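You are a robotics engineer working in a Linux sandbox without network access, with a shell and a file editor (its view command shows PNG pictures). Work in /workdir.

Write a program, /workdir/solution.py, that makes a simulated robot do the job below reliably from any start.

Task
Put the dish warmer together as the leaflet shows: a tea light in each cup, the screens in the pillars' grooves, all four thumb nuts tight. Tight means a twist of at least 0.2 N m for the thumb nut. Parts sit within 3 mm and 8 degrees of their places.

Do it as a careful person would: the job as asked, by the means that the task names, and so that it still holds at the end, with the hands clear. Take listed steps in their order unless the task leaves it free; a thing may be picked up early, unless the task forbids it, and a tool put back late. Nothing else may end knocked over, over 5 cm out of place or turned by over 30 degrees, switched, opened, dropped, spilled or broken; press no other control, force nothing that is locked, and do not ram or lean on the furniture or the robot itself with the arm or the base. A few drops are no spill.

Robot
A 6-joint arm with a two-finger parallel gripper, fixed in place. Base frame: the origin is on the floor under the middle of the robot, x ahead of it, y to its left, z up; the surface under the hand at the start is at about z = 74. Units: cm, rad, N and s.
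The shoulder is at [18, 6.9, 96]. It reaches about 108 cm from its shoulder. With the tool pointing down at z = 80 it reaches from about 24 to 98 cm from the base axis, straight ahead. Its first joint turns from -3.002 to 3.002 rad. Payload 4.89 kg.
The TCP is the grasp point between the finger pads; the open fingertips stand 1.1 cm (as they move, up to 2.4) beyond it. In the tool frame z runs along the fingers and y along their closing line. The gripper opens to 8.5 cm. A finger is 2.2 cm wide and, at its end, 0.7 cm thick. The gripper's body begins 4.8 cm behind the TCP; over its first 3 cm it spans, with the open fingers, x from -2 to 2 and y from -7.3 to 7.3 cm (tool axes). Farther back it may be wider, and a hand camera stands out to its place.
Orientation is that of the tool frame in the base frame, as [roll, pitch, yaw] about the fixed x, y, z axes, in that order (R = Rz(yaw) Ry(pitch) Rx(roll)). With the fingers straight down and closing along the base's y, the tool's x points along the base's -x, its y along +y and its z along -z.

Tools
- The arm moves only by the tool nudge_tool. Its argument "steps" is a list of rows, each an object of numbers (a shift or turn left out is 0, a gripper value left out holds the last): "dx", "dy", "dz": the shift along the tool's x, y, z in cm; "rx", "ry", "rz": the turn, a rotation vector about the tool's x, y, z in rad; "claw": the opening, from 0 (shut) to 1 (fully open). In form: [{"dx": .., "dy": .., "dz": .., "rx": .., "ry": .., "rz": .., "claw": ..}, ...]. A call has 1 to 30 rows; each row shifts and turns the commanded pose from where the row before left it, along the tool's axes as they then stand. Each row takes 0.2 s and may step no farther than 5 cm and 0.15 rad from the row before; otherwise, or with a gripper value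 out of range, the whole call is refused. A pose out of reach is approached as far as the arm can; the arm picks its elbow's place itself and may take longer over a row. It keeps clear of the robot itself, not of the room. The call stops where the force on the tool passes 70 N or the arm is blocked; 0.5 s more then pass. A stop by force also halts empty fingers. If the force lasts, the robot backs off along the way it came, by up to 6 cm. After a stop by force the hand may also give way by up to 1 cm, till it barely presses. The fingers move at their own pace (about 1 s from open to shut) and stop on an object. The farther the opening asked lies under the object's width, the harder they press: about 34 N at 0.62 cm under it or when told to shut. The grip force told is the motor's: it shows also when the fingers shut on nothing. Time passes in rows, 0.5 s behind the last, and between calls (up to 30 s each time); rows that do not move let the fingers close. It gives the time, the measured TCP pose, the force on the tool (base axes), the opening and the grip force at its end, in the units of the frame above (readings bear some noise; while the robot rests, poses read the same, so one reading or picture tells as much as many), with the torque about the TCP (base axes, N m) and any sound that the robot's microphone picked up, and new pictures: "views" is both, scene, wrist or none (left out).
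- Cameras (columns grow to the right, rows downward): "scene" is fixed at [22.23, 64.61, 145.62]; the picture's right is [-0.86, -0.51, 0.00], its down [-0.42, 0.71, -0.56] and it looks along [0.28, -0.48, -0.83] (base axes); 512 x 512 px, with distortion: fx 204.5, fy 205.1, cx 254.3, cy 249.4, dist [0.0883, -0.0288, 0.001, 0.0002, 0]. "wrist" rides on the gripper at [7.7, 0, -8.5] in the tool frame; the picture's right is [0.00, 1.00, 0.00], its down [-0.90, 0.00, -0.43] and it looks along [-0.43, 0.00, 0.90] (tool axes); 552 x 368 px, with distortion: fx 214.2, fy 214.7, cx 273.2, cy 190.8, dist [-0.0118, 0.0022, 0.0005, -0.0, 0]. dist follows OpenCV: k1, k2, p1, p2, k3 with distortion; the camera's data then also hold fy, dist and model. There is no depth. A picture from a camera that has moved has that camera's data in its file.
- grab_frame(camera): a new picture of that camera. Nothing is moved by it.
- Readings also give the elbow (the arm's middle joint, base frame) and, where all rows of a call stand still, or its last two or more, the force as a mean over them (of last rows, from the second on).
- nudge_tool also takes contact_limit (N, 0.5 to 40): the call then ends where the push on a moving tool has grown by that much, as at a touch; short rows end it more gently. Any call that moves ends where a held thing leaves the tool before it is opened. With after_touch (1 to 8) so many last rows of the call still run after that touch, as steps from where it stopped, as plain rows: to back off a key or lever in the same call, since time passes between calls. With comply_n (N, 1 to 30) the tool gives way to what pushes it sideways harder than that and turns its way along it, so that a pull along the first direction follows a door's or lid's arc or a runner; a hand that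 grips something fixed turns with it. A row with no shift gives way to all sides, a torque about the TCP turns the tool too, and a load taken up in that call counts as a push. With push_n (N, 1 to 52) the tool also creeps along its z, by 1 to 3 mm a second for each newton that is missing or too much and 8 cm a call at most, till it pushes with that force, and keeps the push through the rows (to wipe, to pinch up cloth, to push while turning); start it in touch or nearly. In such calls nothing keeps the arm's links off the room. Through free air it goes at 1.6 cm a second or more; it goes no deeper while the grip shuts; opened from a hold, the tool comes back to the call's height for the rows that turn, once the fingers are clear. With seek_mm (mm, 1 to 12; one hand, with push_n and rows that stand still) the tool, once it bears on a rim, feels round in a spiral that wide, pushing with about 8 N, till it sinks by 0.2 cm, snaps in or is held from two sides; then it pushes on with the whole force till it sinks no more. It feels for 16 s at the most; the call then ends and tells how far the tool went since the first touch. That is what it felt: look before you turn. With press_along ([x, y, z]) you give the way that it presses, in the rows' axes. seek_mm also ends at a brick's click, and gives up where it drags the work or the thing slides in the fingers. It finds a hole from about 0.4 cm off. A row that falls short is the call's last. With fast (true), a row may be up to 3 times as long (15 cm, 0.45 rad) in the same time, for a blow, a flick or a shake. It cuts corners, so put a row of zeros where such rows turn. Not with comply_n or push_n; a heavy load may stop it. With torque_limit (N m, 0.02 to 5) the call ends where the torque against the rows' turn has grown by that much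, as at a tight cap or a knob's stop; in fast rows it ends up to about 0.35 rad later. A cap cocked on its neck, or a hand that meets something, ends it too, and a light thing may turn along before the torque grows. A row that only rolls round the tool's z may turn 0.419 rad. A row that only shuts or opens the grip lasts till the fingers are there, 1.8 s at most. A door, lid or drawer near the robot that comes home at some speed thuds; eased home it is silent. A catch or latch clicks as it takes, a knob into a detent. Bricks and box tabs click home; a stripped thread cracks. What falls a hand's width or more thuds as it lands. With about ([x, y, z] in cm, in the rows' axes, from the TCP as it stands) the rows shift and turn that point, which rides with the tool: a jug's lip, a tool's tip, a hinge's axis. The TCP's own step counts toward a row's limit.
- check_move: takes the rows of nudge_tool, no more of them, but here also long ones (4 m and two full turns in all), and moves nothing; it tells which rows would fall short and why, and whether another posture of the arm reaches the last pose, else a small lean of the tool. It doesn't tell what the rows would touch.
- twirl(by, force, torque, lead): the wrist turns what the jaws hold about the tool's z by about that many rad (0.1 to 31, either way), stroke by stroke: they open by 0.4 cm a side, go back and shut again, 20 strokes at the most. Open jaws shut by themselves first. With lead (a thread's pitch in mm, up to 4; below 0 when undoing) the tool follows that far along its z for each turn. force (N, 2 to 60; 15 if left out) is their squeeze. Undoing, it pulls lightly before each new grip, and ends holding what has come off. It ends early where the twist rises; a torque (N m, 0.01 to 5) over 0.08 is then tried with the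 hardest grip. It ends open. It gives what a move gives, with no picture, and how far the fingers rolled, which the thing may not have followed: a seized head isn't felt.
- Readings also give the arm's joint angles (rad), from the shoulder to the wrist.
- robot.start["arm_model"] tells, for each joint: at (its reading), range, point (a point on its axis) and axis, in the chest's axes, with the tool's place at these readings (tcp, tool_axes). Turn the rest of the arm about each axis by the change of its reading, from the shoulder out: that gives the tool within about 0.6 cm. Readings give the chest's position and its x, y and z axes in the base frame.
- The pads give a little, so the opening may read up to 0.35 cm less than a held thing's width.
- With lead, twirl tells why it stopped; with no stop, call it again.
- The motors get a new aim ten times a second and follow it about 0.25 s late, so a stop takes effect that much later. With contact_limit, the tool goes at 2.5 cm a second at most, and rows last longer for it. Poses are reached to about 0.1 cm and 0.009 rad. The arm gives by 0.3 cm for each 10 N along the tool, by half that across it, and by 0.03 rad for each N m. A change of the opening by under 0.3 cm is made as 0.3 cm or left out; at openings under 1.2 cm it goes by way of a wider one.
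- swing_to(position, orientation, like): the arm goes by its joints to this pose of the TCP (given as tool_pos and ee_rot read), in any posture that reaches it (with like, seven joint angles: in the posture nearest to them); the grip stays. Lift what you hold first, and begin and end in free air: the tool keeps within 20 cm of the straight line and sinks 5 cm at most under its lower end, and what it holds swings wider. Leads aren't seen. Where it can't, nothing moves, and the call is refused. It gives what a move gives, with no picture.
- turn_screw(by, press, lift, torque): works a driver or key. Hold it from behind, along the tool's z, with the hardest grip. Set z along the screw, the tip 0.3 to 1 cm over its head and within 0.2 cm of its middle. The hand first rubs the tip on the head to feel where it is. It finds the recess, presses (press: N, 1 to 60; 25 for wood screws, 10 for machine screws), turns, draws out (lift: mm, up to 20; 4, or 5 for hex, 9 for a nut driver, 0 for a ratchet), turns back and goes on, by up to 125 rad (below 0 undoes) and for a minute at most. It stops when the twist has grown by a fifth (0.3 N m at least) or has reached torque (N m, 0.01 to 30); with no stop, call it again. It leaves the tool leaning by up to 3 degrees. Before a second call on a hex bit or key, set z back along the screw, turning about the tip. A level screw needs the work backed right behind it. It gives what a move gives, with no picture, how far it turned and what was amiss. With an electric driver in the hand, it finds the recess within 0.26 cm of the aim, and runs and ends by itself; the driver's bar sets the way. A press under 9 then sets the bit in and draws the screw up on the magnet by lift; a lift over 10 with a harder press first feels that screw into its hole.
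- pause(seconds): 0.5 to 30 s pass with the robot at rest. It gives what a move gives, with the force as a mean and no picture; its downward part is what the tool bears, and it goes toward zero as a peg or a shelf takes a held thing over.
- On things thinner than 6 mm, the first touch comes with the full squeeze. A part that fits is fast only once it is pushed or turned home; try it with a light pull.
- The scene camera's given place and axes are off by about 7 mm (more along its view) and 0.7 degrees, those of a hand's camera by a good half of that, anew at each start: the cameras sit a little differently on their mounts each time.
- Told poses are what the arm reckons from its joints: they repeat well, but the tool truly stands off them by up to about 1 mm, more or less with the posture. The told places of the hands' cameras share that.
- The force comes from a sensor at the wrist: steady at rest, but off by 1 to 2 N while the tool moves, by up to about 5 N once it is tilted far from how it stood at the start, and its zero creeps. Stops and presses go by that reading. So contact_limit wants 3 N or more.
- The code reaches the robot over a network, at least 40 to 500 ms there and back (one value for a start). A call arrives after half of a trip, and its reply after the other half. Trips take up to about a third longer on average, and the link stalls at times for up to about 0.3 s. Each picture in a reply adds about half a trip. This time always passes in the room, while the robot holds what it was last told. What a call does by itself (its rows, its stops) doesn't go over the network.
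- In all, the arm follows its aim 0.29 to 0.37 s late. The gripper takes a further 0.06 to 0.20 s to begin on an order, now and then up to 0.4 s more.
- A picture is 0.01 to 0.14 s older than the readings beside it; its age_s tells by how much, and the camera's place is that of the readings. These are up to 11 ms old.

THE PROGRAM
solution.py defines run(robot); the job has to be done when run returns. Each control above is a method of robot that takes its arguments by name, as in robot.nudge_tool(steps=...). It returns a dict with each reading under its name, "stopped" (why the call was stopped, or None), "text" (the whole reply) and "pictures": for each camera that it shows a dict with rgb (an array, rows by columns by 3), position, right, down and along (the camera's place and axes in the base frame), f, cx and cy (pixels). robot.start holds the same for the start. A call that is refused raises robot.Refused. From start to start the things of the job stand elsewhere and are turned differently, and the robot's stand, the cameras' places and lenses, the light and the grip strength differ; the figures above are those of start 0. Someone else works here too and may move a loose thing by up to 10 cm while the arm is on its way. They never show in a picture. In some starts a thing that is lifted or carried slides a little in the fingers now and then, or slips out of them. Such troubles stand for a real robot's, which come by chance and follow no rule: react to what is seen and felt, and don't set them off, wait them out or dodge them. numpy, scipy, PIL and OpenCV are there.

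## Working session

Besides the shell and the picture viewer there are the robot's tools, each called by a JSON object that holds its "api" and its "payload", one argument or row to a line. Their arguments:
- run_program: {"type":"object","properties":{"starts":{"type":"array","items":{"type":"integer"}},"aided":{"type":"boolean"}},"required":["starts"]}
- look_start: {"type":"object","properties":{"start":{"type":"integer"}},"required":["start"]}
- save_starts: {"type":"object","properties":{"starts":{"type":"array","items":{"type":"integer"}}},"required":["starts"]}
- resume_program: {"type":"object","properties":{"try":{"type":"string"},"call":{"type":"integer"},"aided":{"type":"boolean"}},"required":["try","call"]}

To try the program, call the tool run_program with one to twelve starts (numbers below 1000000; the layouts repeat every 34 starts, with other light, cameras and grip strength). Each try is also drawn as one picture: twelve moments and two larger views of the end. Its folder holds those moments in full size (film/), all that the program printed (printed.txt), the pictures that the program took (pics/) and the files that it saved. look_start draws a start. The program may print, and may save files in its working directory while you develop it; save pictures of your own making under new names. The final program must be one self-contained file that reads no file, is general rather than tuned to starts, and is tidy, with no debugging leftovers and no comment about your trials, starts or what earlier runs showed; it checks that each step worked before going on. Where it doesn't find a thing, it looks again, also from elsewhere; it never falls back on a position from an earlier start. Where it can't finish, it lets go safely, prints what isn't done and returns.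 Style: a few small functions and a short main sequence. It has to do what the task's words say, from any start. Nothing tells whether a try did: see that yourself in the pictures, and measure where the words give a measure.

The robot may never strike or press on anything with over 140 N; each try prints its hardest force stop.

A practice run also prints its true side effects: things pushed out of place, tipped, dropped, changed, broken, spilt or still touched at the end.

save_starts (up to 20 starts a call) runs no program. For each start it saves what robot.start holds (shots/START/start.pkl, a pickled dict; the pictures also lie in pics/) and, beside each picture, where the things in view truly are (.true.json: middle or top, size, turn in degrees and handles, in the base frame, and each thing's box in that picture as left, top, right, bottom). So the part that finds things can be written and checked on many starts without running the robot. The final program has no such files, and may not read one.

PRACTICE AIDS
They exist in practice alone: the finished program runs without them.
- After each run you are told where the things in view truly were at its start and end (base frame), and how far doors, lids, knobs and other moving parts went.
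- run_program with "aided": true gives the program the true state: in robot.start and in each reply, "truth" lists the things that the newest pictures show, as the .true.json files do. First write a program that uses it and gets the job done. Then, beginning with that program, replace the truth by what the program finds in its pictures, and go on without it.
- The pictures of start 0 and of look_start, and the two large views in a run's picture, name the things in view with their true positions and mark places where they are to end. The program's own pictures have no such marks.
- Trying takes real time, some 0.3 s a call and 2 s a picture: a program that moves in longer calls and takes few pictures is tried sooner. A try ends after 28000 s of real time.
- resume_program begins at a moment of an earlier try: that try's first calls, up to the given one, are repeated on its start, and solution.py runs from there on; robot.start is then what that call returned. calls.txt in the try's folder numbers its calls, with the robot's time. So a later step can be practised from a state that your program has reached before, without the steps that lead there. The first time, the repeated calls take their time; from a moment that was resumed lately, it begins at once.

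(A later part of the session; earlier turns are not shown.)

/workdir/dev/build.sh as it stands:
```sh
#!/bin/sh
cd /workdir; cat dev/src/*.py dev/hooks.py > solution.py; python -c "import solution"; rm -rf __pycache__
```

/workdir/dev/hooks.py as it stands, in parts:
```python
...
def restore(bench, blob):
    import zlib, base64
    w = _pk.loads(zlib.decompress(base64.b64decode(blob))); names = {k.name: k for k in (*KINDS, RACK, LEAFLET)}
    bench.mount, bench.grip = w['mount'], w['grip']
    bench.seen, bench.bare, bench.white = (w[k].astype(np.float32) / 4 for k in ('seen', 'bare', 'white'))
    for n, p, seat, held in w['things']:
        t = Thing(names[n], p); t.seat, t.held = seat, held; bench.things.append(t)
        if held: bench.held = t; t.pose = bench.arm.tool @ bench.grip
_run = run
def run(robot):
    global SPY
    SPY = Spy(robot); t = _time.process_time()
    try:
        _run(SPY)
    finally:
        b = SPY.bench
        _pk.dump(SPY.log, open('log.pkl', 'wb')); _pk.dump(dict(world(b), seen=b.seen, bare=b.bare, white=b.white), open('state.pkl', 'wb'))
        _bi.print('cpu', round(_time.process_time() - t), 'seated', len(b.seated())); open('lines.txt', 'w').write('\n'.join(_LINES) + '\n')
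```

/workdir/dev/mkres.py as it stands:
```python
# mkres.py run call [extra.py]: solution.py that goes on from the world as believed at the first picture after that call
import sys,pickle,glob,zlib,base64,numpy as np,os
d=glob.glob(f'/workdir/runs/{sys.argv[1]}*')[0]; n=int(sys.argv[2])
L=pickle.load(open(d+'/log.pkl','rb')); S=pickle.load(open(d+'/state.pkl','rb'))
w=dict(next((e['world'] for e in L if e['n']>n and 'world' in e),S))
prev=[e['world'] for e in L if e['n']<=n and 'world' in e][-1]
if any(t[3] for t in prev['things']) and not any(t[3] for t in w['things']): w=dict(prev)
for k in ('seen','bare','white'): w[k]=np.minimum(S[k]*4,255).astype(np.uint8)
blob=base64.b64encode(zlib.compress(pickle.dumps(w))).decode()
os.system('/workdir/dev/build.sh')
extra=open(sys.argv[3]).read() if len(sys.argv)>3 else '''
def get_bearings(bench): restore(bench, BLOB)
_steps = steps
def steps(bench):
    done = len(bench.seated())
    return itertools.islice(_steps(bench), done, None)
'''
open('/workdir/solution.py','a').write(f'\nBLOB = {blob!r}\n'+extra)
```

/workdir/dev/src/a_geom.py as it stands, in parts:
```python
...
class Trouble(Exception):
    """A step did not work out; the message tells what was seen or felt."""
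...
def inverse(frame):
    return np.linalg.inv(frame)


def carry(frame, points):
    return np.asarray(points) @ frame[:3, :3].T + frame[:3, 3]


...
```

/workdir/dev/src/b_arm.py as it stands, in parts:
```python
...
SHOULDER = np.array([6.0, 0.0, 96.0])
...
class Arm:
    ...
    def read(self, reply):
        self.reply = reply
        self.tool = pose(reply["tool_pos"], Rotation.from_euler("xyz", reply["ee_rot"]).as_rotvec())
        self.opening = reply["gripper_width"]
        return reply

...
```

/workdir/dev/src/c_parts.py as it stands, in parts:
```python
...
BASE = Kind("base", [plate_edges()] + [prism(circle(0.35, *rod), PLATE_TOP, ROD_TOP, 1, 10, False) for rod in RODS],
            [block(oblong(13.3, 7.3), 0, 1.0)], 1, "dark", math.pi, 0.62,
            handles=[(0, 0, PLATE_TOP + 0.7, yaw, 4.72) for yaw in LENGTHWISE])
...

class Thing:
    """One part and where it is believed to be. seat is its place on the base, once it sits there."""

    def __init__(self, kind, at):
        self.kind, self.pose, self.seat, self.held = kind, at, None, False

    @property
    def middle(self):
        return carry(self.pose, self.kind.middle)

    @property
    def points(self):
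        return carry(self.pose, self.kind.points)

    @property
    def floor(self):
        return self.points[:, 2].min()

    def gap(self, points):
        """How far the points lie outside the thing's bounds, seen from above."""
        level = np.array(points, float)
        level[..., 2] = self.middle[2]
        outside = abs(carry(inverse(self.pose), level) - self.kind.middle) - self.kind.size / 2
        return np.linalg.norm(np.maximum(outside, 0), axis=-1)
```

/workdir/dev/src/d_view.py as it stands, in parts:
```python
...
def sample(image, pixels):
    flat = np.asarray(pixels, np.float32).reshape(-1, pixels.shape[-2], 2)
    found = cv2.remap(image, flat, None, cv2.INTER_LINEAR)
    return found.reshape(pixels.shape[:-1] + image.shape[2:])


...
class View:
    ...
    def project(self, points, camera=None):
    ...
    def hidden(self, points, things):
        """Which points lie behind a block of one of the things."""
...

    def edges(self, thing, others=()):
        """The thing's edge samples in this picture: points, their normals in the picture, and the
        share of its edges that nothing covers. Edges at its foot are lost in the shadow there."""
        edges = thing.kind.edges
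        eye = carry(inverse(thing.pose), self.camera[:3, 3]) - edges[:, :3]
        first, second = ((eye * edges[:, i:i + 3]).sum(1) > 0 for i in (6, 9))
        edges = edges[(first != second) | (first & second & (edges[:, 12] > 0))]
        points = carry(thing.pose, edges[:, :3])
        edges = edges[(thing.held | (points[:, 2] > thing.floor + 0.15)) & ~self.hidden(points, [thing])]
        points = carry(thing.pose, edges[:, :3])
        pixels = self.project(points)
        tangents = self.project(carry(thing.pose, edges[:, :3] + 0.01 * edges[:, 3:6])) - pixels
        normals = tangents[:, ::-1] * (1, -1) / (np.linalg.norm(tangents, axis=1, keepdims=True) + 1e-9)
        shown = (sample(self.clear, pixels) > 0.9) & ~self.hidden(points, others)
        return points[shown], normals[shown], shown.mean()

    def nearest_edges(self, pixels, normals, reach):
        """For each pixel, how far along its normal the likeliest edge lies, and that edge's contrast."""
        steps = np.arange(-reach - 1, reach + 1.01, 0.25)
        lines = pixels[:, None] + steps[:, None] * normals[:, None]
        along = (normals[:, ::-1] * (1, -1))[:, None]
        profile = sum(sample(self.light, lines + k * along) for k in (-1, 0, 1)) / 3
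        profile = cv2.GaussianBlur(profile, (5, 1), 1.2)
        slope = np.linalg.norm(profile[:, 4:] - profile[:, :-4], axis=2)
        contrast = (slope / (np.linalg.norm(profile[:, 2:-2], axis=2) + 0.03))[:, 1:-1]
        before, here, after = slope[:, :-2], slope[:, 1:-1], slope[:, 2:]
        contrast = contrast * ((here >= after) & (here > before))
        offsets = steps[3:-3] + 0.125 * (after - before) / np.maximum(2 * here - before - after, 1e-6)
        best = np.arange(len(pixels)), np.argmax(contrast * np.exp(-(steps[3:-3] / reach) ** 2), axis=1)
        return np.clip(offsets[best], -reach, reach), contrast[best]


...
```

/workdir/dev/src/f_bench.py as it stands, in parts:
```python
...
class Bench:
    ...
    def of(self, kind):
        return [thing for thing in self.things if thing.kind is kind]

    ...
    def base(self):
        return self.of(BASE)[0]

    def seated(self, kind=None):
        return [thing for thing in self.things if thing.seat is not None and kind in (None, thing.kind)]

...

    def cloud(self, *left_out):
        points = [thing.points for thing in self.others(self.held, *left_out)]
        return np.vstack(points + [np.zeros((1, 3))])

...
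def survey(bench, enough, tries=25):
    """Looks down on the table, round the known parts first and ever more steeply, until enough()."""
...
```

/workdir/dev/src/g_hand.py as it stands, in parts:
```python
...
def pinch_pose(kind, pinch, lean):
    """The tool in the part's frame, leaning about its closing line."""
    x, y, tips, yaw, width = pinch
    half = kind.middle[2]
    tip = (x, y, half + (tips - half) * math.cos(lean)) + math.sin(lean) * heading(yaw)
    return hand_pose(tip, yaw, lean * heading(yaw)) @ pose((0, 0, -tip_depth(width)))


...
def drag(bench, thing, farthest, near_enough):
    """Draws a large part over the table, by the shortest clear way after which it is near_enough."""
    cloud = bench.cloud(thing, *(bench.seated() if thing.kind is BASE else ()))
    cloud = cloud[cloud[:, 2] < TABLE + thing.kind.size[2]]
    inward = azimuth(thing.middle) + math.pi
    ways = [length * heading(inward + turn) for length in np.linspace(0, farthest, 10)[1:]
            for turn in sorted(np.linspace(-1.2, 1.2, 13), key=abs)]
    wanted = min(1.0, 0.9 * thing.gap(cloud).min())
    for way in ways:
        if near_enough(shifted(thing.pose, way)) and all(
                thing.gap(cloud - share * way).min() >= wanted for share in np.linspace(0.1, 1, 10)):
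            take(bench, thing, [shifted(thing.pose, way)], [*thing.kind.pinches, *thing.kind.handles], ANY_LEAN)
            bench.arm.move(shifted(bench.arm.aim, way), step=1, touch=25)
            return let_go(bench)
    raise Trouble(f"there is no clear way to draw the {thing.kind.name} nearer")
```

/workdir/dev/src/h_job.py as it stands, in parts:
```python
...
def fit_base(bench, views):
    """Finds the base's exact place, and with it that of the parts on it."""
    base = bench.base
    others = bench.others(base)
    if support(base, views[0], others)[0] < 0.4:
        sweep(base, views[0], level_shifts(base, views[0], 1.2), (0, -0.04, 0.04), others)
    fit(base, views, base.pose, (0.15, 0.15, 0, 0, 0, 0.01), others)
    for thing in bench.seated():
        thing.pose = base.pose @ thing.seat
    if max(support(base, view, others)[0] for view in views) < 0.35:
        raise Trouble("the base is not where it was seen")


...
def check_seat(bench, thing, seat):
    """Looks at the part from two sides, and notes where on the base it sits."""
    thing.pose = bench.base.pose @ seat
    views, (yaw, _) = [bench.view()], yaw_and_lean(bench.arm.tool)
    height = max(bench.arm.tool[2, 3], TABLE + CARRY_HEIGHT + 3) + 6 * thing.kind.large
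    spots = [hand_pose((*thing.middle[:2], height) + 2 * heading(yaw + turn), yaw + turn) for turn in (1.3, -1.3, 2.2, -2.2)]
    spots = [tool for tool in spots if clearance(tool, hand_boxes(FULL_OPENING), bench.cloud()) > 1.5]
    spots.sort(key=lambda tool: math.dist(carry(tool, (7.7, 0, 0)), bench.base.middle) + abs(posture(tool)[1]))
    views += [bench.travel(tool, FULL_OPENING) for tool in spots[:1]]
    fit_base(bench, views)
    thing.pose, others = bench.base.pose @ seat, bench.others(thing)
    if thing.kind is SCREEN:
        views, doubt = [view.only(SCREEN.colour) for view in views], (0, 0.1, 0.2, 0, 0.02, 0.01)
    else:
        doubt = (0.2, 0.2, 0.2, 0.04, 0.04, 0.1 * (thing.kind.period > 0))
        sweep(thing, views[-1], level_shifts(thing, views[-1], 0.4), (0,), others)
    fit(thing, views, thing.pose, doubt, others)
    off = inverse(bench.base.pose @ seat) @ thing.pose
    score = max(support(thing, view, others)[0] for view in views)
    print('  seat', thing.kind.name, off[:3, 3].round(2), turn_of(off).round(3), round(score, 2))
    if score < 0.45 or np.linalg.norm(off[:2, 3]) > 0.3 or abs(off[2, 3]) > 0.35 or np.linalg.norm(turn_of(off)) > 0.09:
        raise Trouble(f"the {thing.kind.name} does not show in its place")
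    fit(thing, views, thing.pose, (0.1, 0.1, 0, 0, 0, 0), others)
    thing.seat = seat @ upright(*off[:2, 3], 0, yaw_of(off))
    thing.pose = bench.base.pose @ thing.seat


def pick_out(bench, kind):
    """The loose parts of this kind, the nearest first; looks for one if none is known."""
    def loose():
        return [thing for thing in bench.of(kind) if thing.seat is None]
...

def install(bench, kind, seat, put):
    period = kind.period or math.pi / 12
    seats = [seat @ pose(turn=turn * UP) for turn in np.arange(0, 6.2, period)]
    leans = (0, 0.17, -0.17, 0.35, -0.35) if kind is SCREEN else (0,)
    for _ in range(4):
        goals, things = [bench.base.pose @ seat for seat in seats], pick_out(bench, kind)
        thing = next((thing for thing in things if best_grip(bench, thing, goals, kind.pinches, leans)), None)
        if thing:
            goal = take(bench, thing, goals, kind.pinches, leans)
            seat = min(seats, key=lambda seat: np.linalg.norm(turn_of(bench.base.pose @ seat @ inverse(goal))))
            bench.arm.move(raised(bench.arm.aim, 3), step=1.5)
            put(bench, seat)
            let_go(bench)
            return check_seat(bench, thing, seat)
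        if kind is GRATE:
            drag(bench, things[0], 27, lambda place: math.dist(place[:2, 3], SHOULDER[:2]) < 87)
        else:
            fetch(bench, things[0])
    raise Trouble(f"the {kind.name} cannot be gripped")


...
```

View /workdir/dev/out/a.jpg

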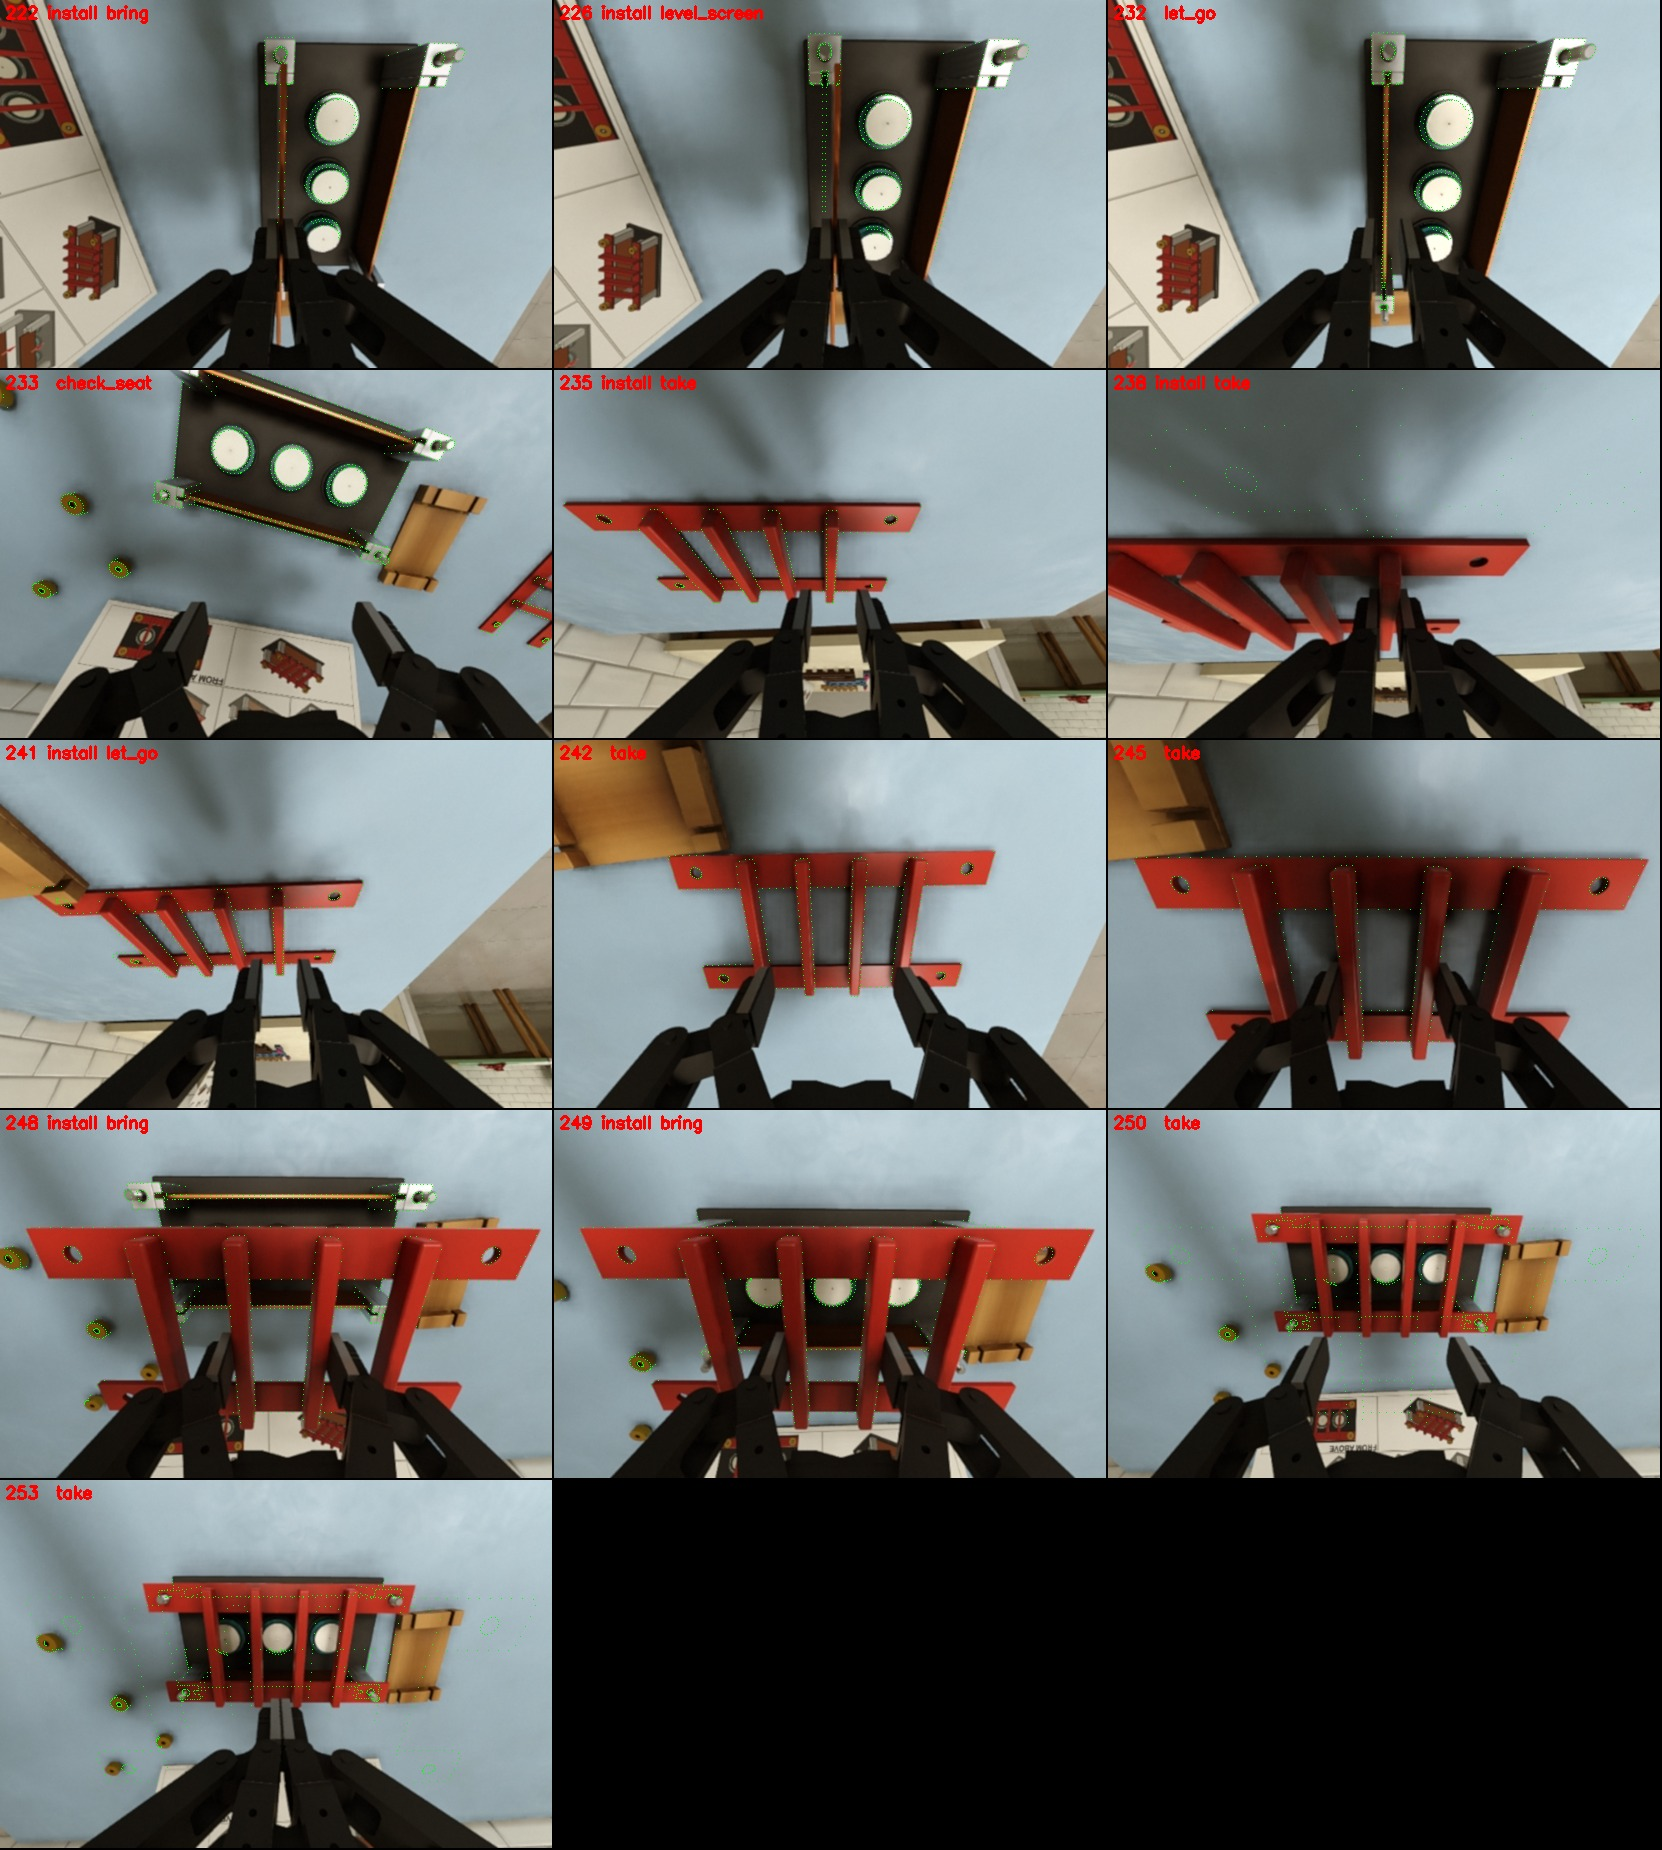

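```bash
cd /workdir; cat > dev/ed.py <<'E'
def sub(f,a,b,c=1):
    f=f if '/' in f else __import__('glob').glob(f'/workdir/dev/src/{f}_*.py')[0]
    s=open(f).read(); assert a in s,(f,a); open(f,'w').write(s.replace(a,b,c))
def between(f,a,b,new):
    f=f if '/' in f else __import__('glob').glob(f'/workdir/dev/src/{f}_*.py')[0]
    s=open(f).read(); i=s.index(a); j=s.index(b,i) if b else len(s); open(f,'w').write(s[:i]+new+s[j:])
E
python - <<'E'
import sys; sys.path.insert(0,'dev')
from ed import *
between('c','class Thing:','    @property\n    def middle','''class Thing:
    """One part and where it is believed to be. Its riders sit on it, each at its seat, and move with it."""

    def __init__(self, kind, at):
        self.kind, self.seat, self.held, self.riders = kind, None, False, []
        self.pose = at

    @property
    def pose(self):
        return self._pose

    @pose.setter
    def pose(self, at):
        self._pose = at
        for rider in self.riders:
            rider.pose = at @ rider.seat

''')
between('d','    def edges(self, thing','    def nearest_edges','''    def outline(self, thing):
        """Points on the edges that face the camera, each with a second point a little along its edge.
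        Edges at the thing's foot are lost in the shadow there."""
        edges = thing.kind.edges
        eye = carry(inverse(thing.pose), self.camera[:3, 3]) - edges[:, :3]
        first, second = ((eye * edges[:, i:i + 3]).sum(1) > 0 for i in (6, 9))
        edges = edges[(first != second) | (first & second & (edges[:, 12] > 0))]
        pairs = carry(thing.pose, np.stack([edges[:, :3], edges[:, :3] + 0.01 * edges[:, 3:6]], 1))
        return pairs[thing.held | (pairs[:, 0, 2] > thing.floor + 0.15)]

    def edges(self, thing, others=()):
        """The edge samples of the thing and its riders in this picture: points, their normals in
        the picture, and the share of them that nothing else covers."""
        pairs = np.vstack([self.outline(thing), *(self.outline(rider)[::3] for rider in thing.riders)])
        pairs = pairs[~self.hidden(pairs[:, 0], [thing, *thing.riders])]
        points, pixels = pairs[:, 0], self.project(pairs)
        tangents = pixels[:, 1] - pixels[:, 0]
        normals = tangents[:, ::-1] * (1, -1) / (np.linalg.norm(tangents, axis=1, keepdims=True) + 1e-9)
        shown = (sample(self.clear, pixels[:, 0]) > 0.9) & ~self.hidden(points, others)
        return points[shown], normals[shown], shown.mean()

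''')
between('f','    def seated(self','    def cloud','''    def seated(self, kind):
        return [thing for thing in self.base.riders if thing.kind is kind]

    def loose(self, kind):
        return [thing for thing in self.of(kind) if thing.seat is None]

    def others(self, *left_out):
        riders = [rider for thing in left_out if thing for rider in thing.riders]
        return [thing for thing in self.things if thing not in left_out and thing not in riders]

''')
sub('g',"half = kind.middle[2]","half = min(kind.middle[2], tips + 0.5)")
sub('g',"cloud = bench.cloud(thing, *(bench.seated() if thing.kind is BASE else ()))","cloud = bench.cloud(thing)")
sub('g',"wanted = min(1.0, 0.9 * thing.gap(cloud).min())","wanted = min(2.0, 0.9 * thing.gap(cloud).min())")
sub('h',"""    for thing in bench.seated():
        thing.pose = base.pose @ thing.seat
""","")
sub('h',"""    thing.pose = bench.base.pose @ thing.seat
""","""    thing.pose = bench.base.pose @ thing.seat
    bench.base.riders.append(thing)
""")
between('h','    def loose():','def install','''    if not bench.loose(kind):
        survey(bench, lambda: bench.loose(kind))
    if not bench.loose(kind):
        raise Trouble(f"no {kind.name} was found")
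    return sorted(bench.loose(kind), key=lambda thing: math.dist(thing.middle, SHOULDER))


''')
sub('dev/hooks.py',"len(b.seated())","len(b.base.riders) if b.of(BASE) else 0")
sub('dev/hooks.py',"""        if held: bench.held = t; t.pose = bench.arm.tool @ bench.grip
""","""        if held: bench.held = t; t.pose = bench.arm.tool @ bench.grip
    bench.base.riders = [t for t in bench.things if t.seat is not None]
""")
sub('dev/mkres.py',"len(bench.seated())","len(bench.base.riders)")
E
sh dev/build.sh
```

```text
(no output)
```

{"api": "run_program", "payload": {
  "starts": [3,4,0,1],
  "aided": true
}}

```text
start 3: the program ran to its end; ended at 1366 s after 320 calls; force stops 0; side effects: none; picture: runs/020_start3/film.png
truly, at the start (base frame, cm): warmer base middle [73.7, -30.2, 78.5], turned 40.0 degrees; candle cup middle [47.8, -68.5, 74.7], turned -19.0 degrees; tea light middle [52.2, -30.3, 74.9], turned -126.0 degrees; candle cup middle [32.1, -59.3, 74.7], turned -48.0 degrees; tea light middle [63.0, -48.9, 74.9], turned 46.0 degrees; candle cup middle [39.6, -41.3, 74.7], turned 62.0 degrees; tea light middle [64.1, -62.8, 74.9], turned 33.0 degrees; grooved pillar middle [89.3, -32.6, 77.1], turned -12.0 degrees; grooved pillar middle [45.5, -58.1, 77.1], turned 94.0 degrees; grooved pillar middle [36.7, -33.5, 77.1], turned -157.0 degrees; grooved pillar middle [83.0, -44.5, 77.1], turned 104.0 degrees; wind screen middle [94.0, -17.7, 76.9], turned -45.0 degrees; wind screen middle [90.5, -21.2, 76.9], turned -45.0 degrees; top grate middle [111.3, -1.5, 75.1], turned 127.0 degrees; thumb nut middle [61.5, -55.6, 74.7], turned -39.0 degrees; thumb nut middle [66.7, -71.1, 74.7], turned 101.0 degrees
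truly, at the end (base frame, cm): warmer base middle [73.7, -30.2, 78.5], turned 40.0 degrees; tea light middle [68.5, -34.3, 76.6], turned 138.0 degrees; candle cup middle [73.6, -30.2, 75.9], turned 51.0 degrees; tea light middle [73.5, -30.2, 76.6], turned 83.0 degrees; candle cup middle [68.5, -34.4, 75.9], turned -48.0 degrees; grooved pillar middle [68.6, -41.5, 78.3], turned 40.0 degrees; grooved pillar middle [85.7, -27.3, 78.3], turned -139.0 degrees; grooved pillar middle [78.7, -18.8, 78.3], turned -141.0 degrees; grooved pillar middle [61.6, -33.1, 78.3], turned 40.0 degrees; wind screen middle [77.1, -34.4, 77.5], turned 40.0 degrees; wind screen middle [70.2, -25.9, 77.5], turned 40.0 degrees; top grate middle [73.7, -30.2, 82.5], turned 40.0 degrees; thumb nut middle [86.1, -27.0, 82.6], turned -33.0 degrees; thumb nut middle [68.4, -41.8, 82.6], turned 83.0 degrees; thumb nut middle [61.3, -33.3, 82.6], turned 9.0 degrees; thumb nut middle [79.0, -18.6, 82.6], turned -162.0 degrees
cpu 30 seated 17

start 4: the program ran to its end; ended at 463 s after 209 calls; force stops 0; side effects: none; picture: runs/020_start4/film.png
truly, at the start (base frame, cm): warmer base middle [78.9, -34.9, 78.5], turned 48.0 degrees; candle cup middle [67.1, -53.3, 74.7], turned 18.0 degrees; tea light middle [85.7, -47.7, 74.9], turned -139.0 degrees; candle cup middle [47.2, -29.0, 74.7], turned -20.0 degrees; tea light middle [57.1, -67.0, 74.9], turned -157.0 degrees; candle cup middle [72.3, -65.4, 74.7], turned -77.0 degrees; tea light middle [55.2, -49.3, 74.9], turned -120.0 degrees; grooved pillar middle [53.9, -39.9, 77.1], turned -170.0 degrees; grooved pillar middle [63.1, -23.6, 77.1], turned -146.0 degrees; grooved pillar middle [61.3, -58.9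, 77.1], turned -125.0 degrees; grooved pillar middle [50.9, -53.1, 77.1], turned 9.0 degrees; wind screen middle [94.0, -17.7, 76.9], turned -45.0 degrees; wind screen middle [90.5, -21.2, 76.9], turned -45.0 degrees; top grate middle [111.6, -6.3, 75.1], turned -160.0 degrees; thumb nut middle [61.1, -30.2, 74.7], turned -149.0 degrees; thumb nut middle [52.7, -63.2, 74.7], turned -155.0 degrees
truly, at the end (base frame, cm): warmer base middle [78.1, -34.5, 78.5], turned 48.0 degrees; candle cup middle [78.0, -34.5, 75.9], turned 110.0 degrees; tea light middle [82.7, -29.4, 76.6], turned 28.0 degrees; candle cup middle [73.7, -39.6, 75.9], turned -137.0 degrees; tea light middle [78.0, -34.5, 76.6], turned -125.0 degrees; candle cup middle [82.6, -29.5, 75.9], turned 45.0 degrees; tea light middle [73.8, -39.6, 76.6], turned -145.0 degrees; grooved pillar middle [89.7, -29.8, 78.3], turned -132.0 degrees; grooved pillar middle [81.4, -22.6, 78.3], turned -131.0 degrees; grooved pillar middle [61.3, -58.9, 77.1], turned -125.0 degrees; wind screen middle [94.0, -17.7, 76.9], turned -45.0 degrees; wind screen middle [90.5, -21.2, 76.9], turned -45.0 degrees; top grate middle [111.6, -6.3, 75.1], turned -160.0 degrees; thumb nut middle [61.1, -30.2, 74.7], turned -149.0 degrees; thumb nut middle [52.7, -63.2, 74.7], turned -155.0 degrees; thumb nut middle [51.0, -35.4, 74.7], turned -123.0 degrees
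[209] pillar: the pillar does not show in its place
cpu 50 seated 7

start 0: the program crashed; ended at 131 s after 25 calls; force stops 0; side effects: none; picture: runs/020_start0/film.png
truly, at the start (base frame, cm): warmer base middle [62.7, 16.0, 78.5], turned -92.0 degrees; candle cup middle [65.0, -24.1, 74.7], turned 19.0 degrees; tea light middle [42.8, 9.6, 74.9], turned -47.0 degrees; candle cup middle [37.7, -1.5, 74.7], turned -35.0 degrees; tea light middle [72.9, -7.0, 74.9], turned 76.0 degrees; candle cup middle [63.1, -8.7, 74.7], turned -75.0 degrees; tea light middle [74.7, 14.2, 74.9], turned -11.0 degrees; grooved pillar middle [75.4, 27.7, 77.1], turned -52.0 degrees; grooved pillar middle [44.2, -11.9, 77.1], turned -35.0 degrees; grooved pillar middle [46.8, -20.2, 77.1], turned -70.0 degrees; grooved pillar middle [54.1, -7.9, 77.1], turned 73.0 degrees; wind screen middle [64.0, 44.0, 76.9], turned 0.0 degrees; wind screen middle [64.0, 39.0, 76.9], turned 0.0 degrees; top grate middle [49.9, 60.4, 75.1], turned 9.0 degrees; thumb nut middle [48.8, 16.8, 74.7], turned 85.0 degrees; thumb nut middle [75.8, 3.6, 74.7], turned 165.0 degrees
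truly, at the end (base frame, cm): warmer base middle [62.7, 16.0, 78.5], turned -92.0 degrees; candle cup middle [65.0, -24.1, 74.7], turned 19.0 degrees; tea light middle [42.8, 9.6, 74.9], turned -47.0 degrees; candle cup middle [37.7, -1.5, 74.7], turned -35.0 degrees; tea light middle [72.9, -7.0, 74.9], turned 76.0 degrees; candle cup middle [63.1, -8.7, 74.7], turned -75.0 degrees; tea light middle [74.7, 14.2, 74.9], turned -11.0 degrees; grooved pillar middle [75.4, 27.7, 77.1], turned -52.0 degrees; grooved pillar middle [44.2, -11.9, 77.1], turned -35.0 degrees; grooved pillar middle [46.8, -20.2, 77.1], turned -70.0 degrees; grooved pillar middle [54.1, -7.9, 77.1], turned 73.0 degrees; wind screen middle [64.0, 44.0, 76.9], turned 0.0 degrees; wind screen middle [64.0, 39.0, 76.9], turned 0.0 degrees; top grate middle [49.9, 60.4, 75.1], turned 9.0 degrees; thumb nut middle [48.8, 16.8, 74.7], turned 85.0 degrees; thumb nut middle [75.8, 3.6, 74.7], turned 165.0 degrees
cpu 47 seated 0
Traceback (most recent call last):
  File "solution.py", line 1322, in run
    _run(SPY)
    ~~~~^^^^^
  File "solution.py", line 1242, in run
    get_bearings(bench)
    ~~~~~~~~~~~~^^^^^^^
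  File "solution.py", line 859, in get_bearings
    raise Trouble("the base was not found")
<run_path>.Trouble: the base was not found

start 1: the program ran to its end; ended at 317 s after 119 calls; force stops 0; side effects: none; picture: runs/020_start1/film.png
truly, at the start (base frame, cm): warmer base middle [65.2, -27.0, 78.5], turned -134.0 degrees; candle cup middle [48.1, -41.5, 74.7], turned 10.0 degrees; tea light middle [61.6, -48.0, 74.9], turned 3.0 degrees; candle cup middle [71.7, -41.9, 74.7], turned 23.0 degrees; tea light middle [42.4, -57.1, 74.9], turned 70.0 degrees; candle cup middle [27.9, -40.4, 74.7], turned 51.0 degrees; tea light middle [41.4, -45.3, 74.9], turned 127.0 degrees; grooved pillar middle [49.3, -12.8, 77.1], turned 128.0 degrees; grooved pillar middle [77.7, -36.8, 77.1], turned 108.0 degrees; grooved pillar middle [60.9, -56.6, 77.1], turned -58.0 degrees; grooved pillar middle [22.6, -30.2, 77.1], turned 145.0 degrees; wind screen middle [83.4, -14.1, 76.9], turned -45.0 degrees; wind screen middle [79.9, -17.6, 76.9], turned -45.0 degrees; top grate middle [99.3, -11.5, 75.1], turned 139.0 degrees; thumb nut middle [56.2, -44.6, 74.7], turned 167.0 degrees; thumb nut middle [51.5, -58.8, 74.7], turned -103.0 degrees
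truly, at the end (base frame, cm): warmer base middle [65.2, -27.0, 78.5], turned -134.0 degrees; candle cup middle [65.2, -27.1, 75.9], turned 71.0 degrees; tea light middle [66.3, -52.3, 74.9], turned 3.0 degrees; candle cup middle [69.9, -22.2, 76.0], turned 163.0 degrees; tea light middle [65.1, -27.0, 76.6], turned 115.0 degrees; candle cup middle [60.5, -31.8, 75.9], turned -55.0 degrees; tea light middle [60.5, -31.7, 76.6], turned 56.0 degrees; grooved pillar middle [49.3, -12.8, 77.1], turned 128.0 degrees; grooved pillar middle [77.7, -36.8, 77.1], turned 108.0 degrees; grooved pillar middle [60.9, -56.6, 77.1], turned -58.0 degrees; grooved pillar middle [22.6, -30.2, 77.1], turned 145.0 degrees; wind screen middle [83.4, -14.1, 76.9], turned -45.0 degrees; wind screen middle [79.9, -17.6, 76.9], turned -45.0 degrees; top grate middle [99.3, -11.5, 75.1], turned 139.0 degrees; thumb nut middle [56.2, -44.6, 74.7], turned 167.0 degrees; thumb nut middle [51.5, -58.8, 74.7], turned -103.0 degrees
[119] tea light: the fingers shut to 3.4 cm on the tea light
cpu 55 seated 5
```

```bash
cd /workdir; awk -F'[][]' '$2>=236' runs/020_start3/lines.txt | cut -c1-150; echo; tail -12 runs/020_start4/lines.txt; echo; tail -12 runs/020_start1/lines.txt; python dev/lv.py 020_start4 3 1 201-209; cp dev/out/a.jpg dev/out/b.jpg; python dev/lv.py 020_start0 4 0.7 0-12
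```

```text
[237]     base [0.01 0.  ] 0.0048 [0.78 0.55]
[237]   seat grate [-0.04 -0.07  0.04] [-0.002  0.001 -0.001] 0.77
[245]     held [-0.01  0.   -0.01] [ 0.    -0.001 -0.   ] [0.77 0.74] at [-0.1   0.02  2.76]
[245]     base [ 0.01 -0.05] -0.0008 [0.73 0.7 ]
[246]     held [ 0.01  0.01 -0.  ] [-0.    -0.001 -0.   ] [0.75 0.76] at [-0.09  0.02  2.76]
[246]     base [-0.01  0.  ] 0.0002 [0.74 0.55]
[249]     lower thumb nut 0.4 -> 0.77 True [0.4, 0.4, 0.4] [-0.01, 0.05, 0.03]
[250]    twirl None 0.43 [0.4, -0.4, 0.4]
[251]    twirl None 0.14 [0.2, -0.1, -0.5]
[252]    twirl the twist at the wrist rose to the torque asked for 0.08 [0.0, 0.2, -0.6]
[255]     base [-0.02  0.05] 0.0001 [0.7  0.32]
[255]   seat thumb nut [0.02 0.02 0.04] [ 0.007 -0.006 -0.   ] 0.91
[263]     held [-0.01  0.03 -0.  ] [-0.  0.  0.] [0.63 0.78] at [-0.01  0.07  2.85]
[263]     base [ 0.04 -0.03] -0.0007 [0.86 0.82]
[264]     held [-0.02 -0.03 -0.01] [ 0. -0.  0.] [0.71 0.79] at [-0.03  0.04  2.84]
[264]     base [-0. -0.] -0.0002 [0.79 0.56]
[267]     lower thumb nut 0.4 -> 0.73 True [0.4, 0.8, 0.5] [-0.07, 0.01, 0.03]
[268]    twirl None 0.38 [0.5, 0.0, 0.7]
[269]    twirl None 0.15 [0.4, -0.2, -0.3]
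[270]    twirl the twist at the wrist rose to the torque asked for 0.14 [0.1, -0.3, -0.2]
[273]     base [-0.02 -0.01] 0.0019 [0.81 0.68]
[273]   seat thumb nut [ 0.04 -0.02  0.02] [-0.007 -0.004 -0.   ] 0.88
[281]     held [-0.04 -0.09 -0.01] [ 0. -0. -0.] [0.69 0.79] at [ 0.03 -0.04  2.81]
[281]     base [0.02 0.03] 0.0002 [0.76 0.62]
[282]     held [-0.04 -0.03 -0.01] [-0.    -0.001 -0.   ] [0.67 0.78] at [-0.01 -0.07  2.8 ]
[282]     base [0. 0.] -0.0002 [0.79 0.55]
[285]     lower thumb nut 0.4 -> 0.78 True [-0.7, 0.0, 1.7] [0.01, -0.1, 0.0]
[286]    twirl None 0.58 [0.0, -0.2, 0.0]
[287]    twirl None 0.34 [-1.0, -0.1, 0.0]
[288]    twirl the twist at the wrist rose to the torque asked for 0.22 [-0.3, 0.1, -0.2]
[291]     base [0.01 0.01] -0.0012 [0.76 0.57]
[291]   seat thumb nut [ 0.05 -0.02  0.03] [-0.03  -0.025  0.   ] 0.84
[299]     held [-0.01  0.01 -0.  ] [-0.    -0.001  0.   ] [0.73 0.79] at [ 0.22 -0.02  2.86]
[310]     held [-0.04 -0.02 -0.01] [ 0. -0. -0.] [0.66 0.78] at [-0.02 -0.06  2.81]
[310]     base [-0.02 -0.01] 0.0013 [0.8  0.83]
[311]     held [0.02 0.01 0.  ] [-0.    -0.001  0.   ] [0.68 0.78] at [ 0.   -0.05  2.81]
[311]     base [0.03 0.01] -0.001 [0.79 0.57]
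[314]     lower thumb nut 0.4 -> 0.74 True [-0.5, -0.2, 0.1] [-0.02, -0.08, 0.02]
[315]    twirl None 0.65 [-0.2, -0.4, 0.1]
[316]    twirl None 0.29 [-0.7, 0.2, -0.8]
[317]    twirl the twist at the wrist rose to the torque asked for 0.19 [0.1, -0.5, -1.0]
[320]     base [-0.   -0.01] -0.0009 [0.75 0.64]
[320]   seat thumb nut [ 0.   -0.03  0.06] [-0.006  0.016  0.   ] 0.91

[190]     lower pillar -0.5 -> -0.19 True [1.4, -0.2, 0.8] [0.08, 0.08, 0.02]
[193]     base [ 0.1  -0.07] -0.0011 [0.29 0.48]
[193]   seat pillar [-0.11 -0.01 -0.23] [-0.001  0.022 -0.01 ] 0.7
[201]     held [-0.06  0.04 -0.01] [ 0.    -0.     0.001] [0.93 0.75] at [-0.02  0.01  5.71]
[201]     base [-0.02  0.06] 0.0002 [0.74 0.66]
[202]     held [ 0.02 -0.03  0.01] [ 0.    -0.002 -0.   ] [0.9  0.74] at [-0.   -0.01  5.72]
[202]     base [-0.07 -0.03] -0.0025 [0.63 0.54]
[205]     lower pillar 7.1 -> 6.97 False [0.7, 0.9, -0.5] [0.11, -0.04, 0.03]
[206]     lower pillar -0.5 -> -0.18 True [0.8, 0.7, -1.2] [-0.01, 0.01, 0.0]
[209]     base [ 0.03 -0.03] 0.0008 [0.53 0.47]
[209]   seat pillar [-0.09 -0.13 -0.36] [-0.013 -0.007 -0.002] 0.76
[209] pillar: the pillar does not show in its place

[93]     base [-0.    0.01] 0.0003 [0.9  0.31]
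[96]     lower tea light 0.4 -> 0.6 True [0.0, 0.1, 0.6] [-0.02, 0.0, 0.0]
[99]     base [0.04 0.02] 0.0026 [0.92 0.39]
[99]   seat tea light [-0.12  0.13 -0.02] [0.018 0.028 0.   ] 1.0
[107]     held [-0.02  0.02  0.01] [ 0.  0. -0.] [0.88 0.72] at [-0.12  0.06  2.99]
[107]     base [-0.01  0.01] 0.0017 [0.85 1.  ]
[108]     held [ 0.02 -0.02  0.  ] [ 0.    -0.001  0.   ] [0.83 0.72] at [-0.1   0.04  2.99]
[108]     base [-0.01  0.01] -0.0002 [0.83 0.51]
[111]     lower tea light 0.4 -> 0.38 False [-0.3, 0.3, 0.2] [-0.04, -0.04, 0.0]
[114]     base [-0.  0.] -0.0007 [0.8  0.81]
[114]   seat tea light [0.   0.16 0.01] [ 0.037  0.015 -0.   ] 1.0
[119] tea light: the fingers shut to 3.4 cm on the tea light
```

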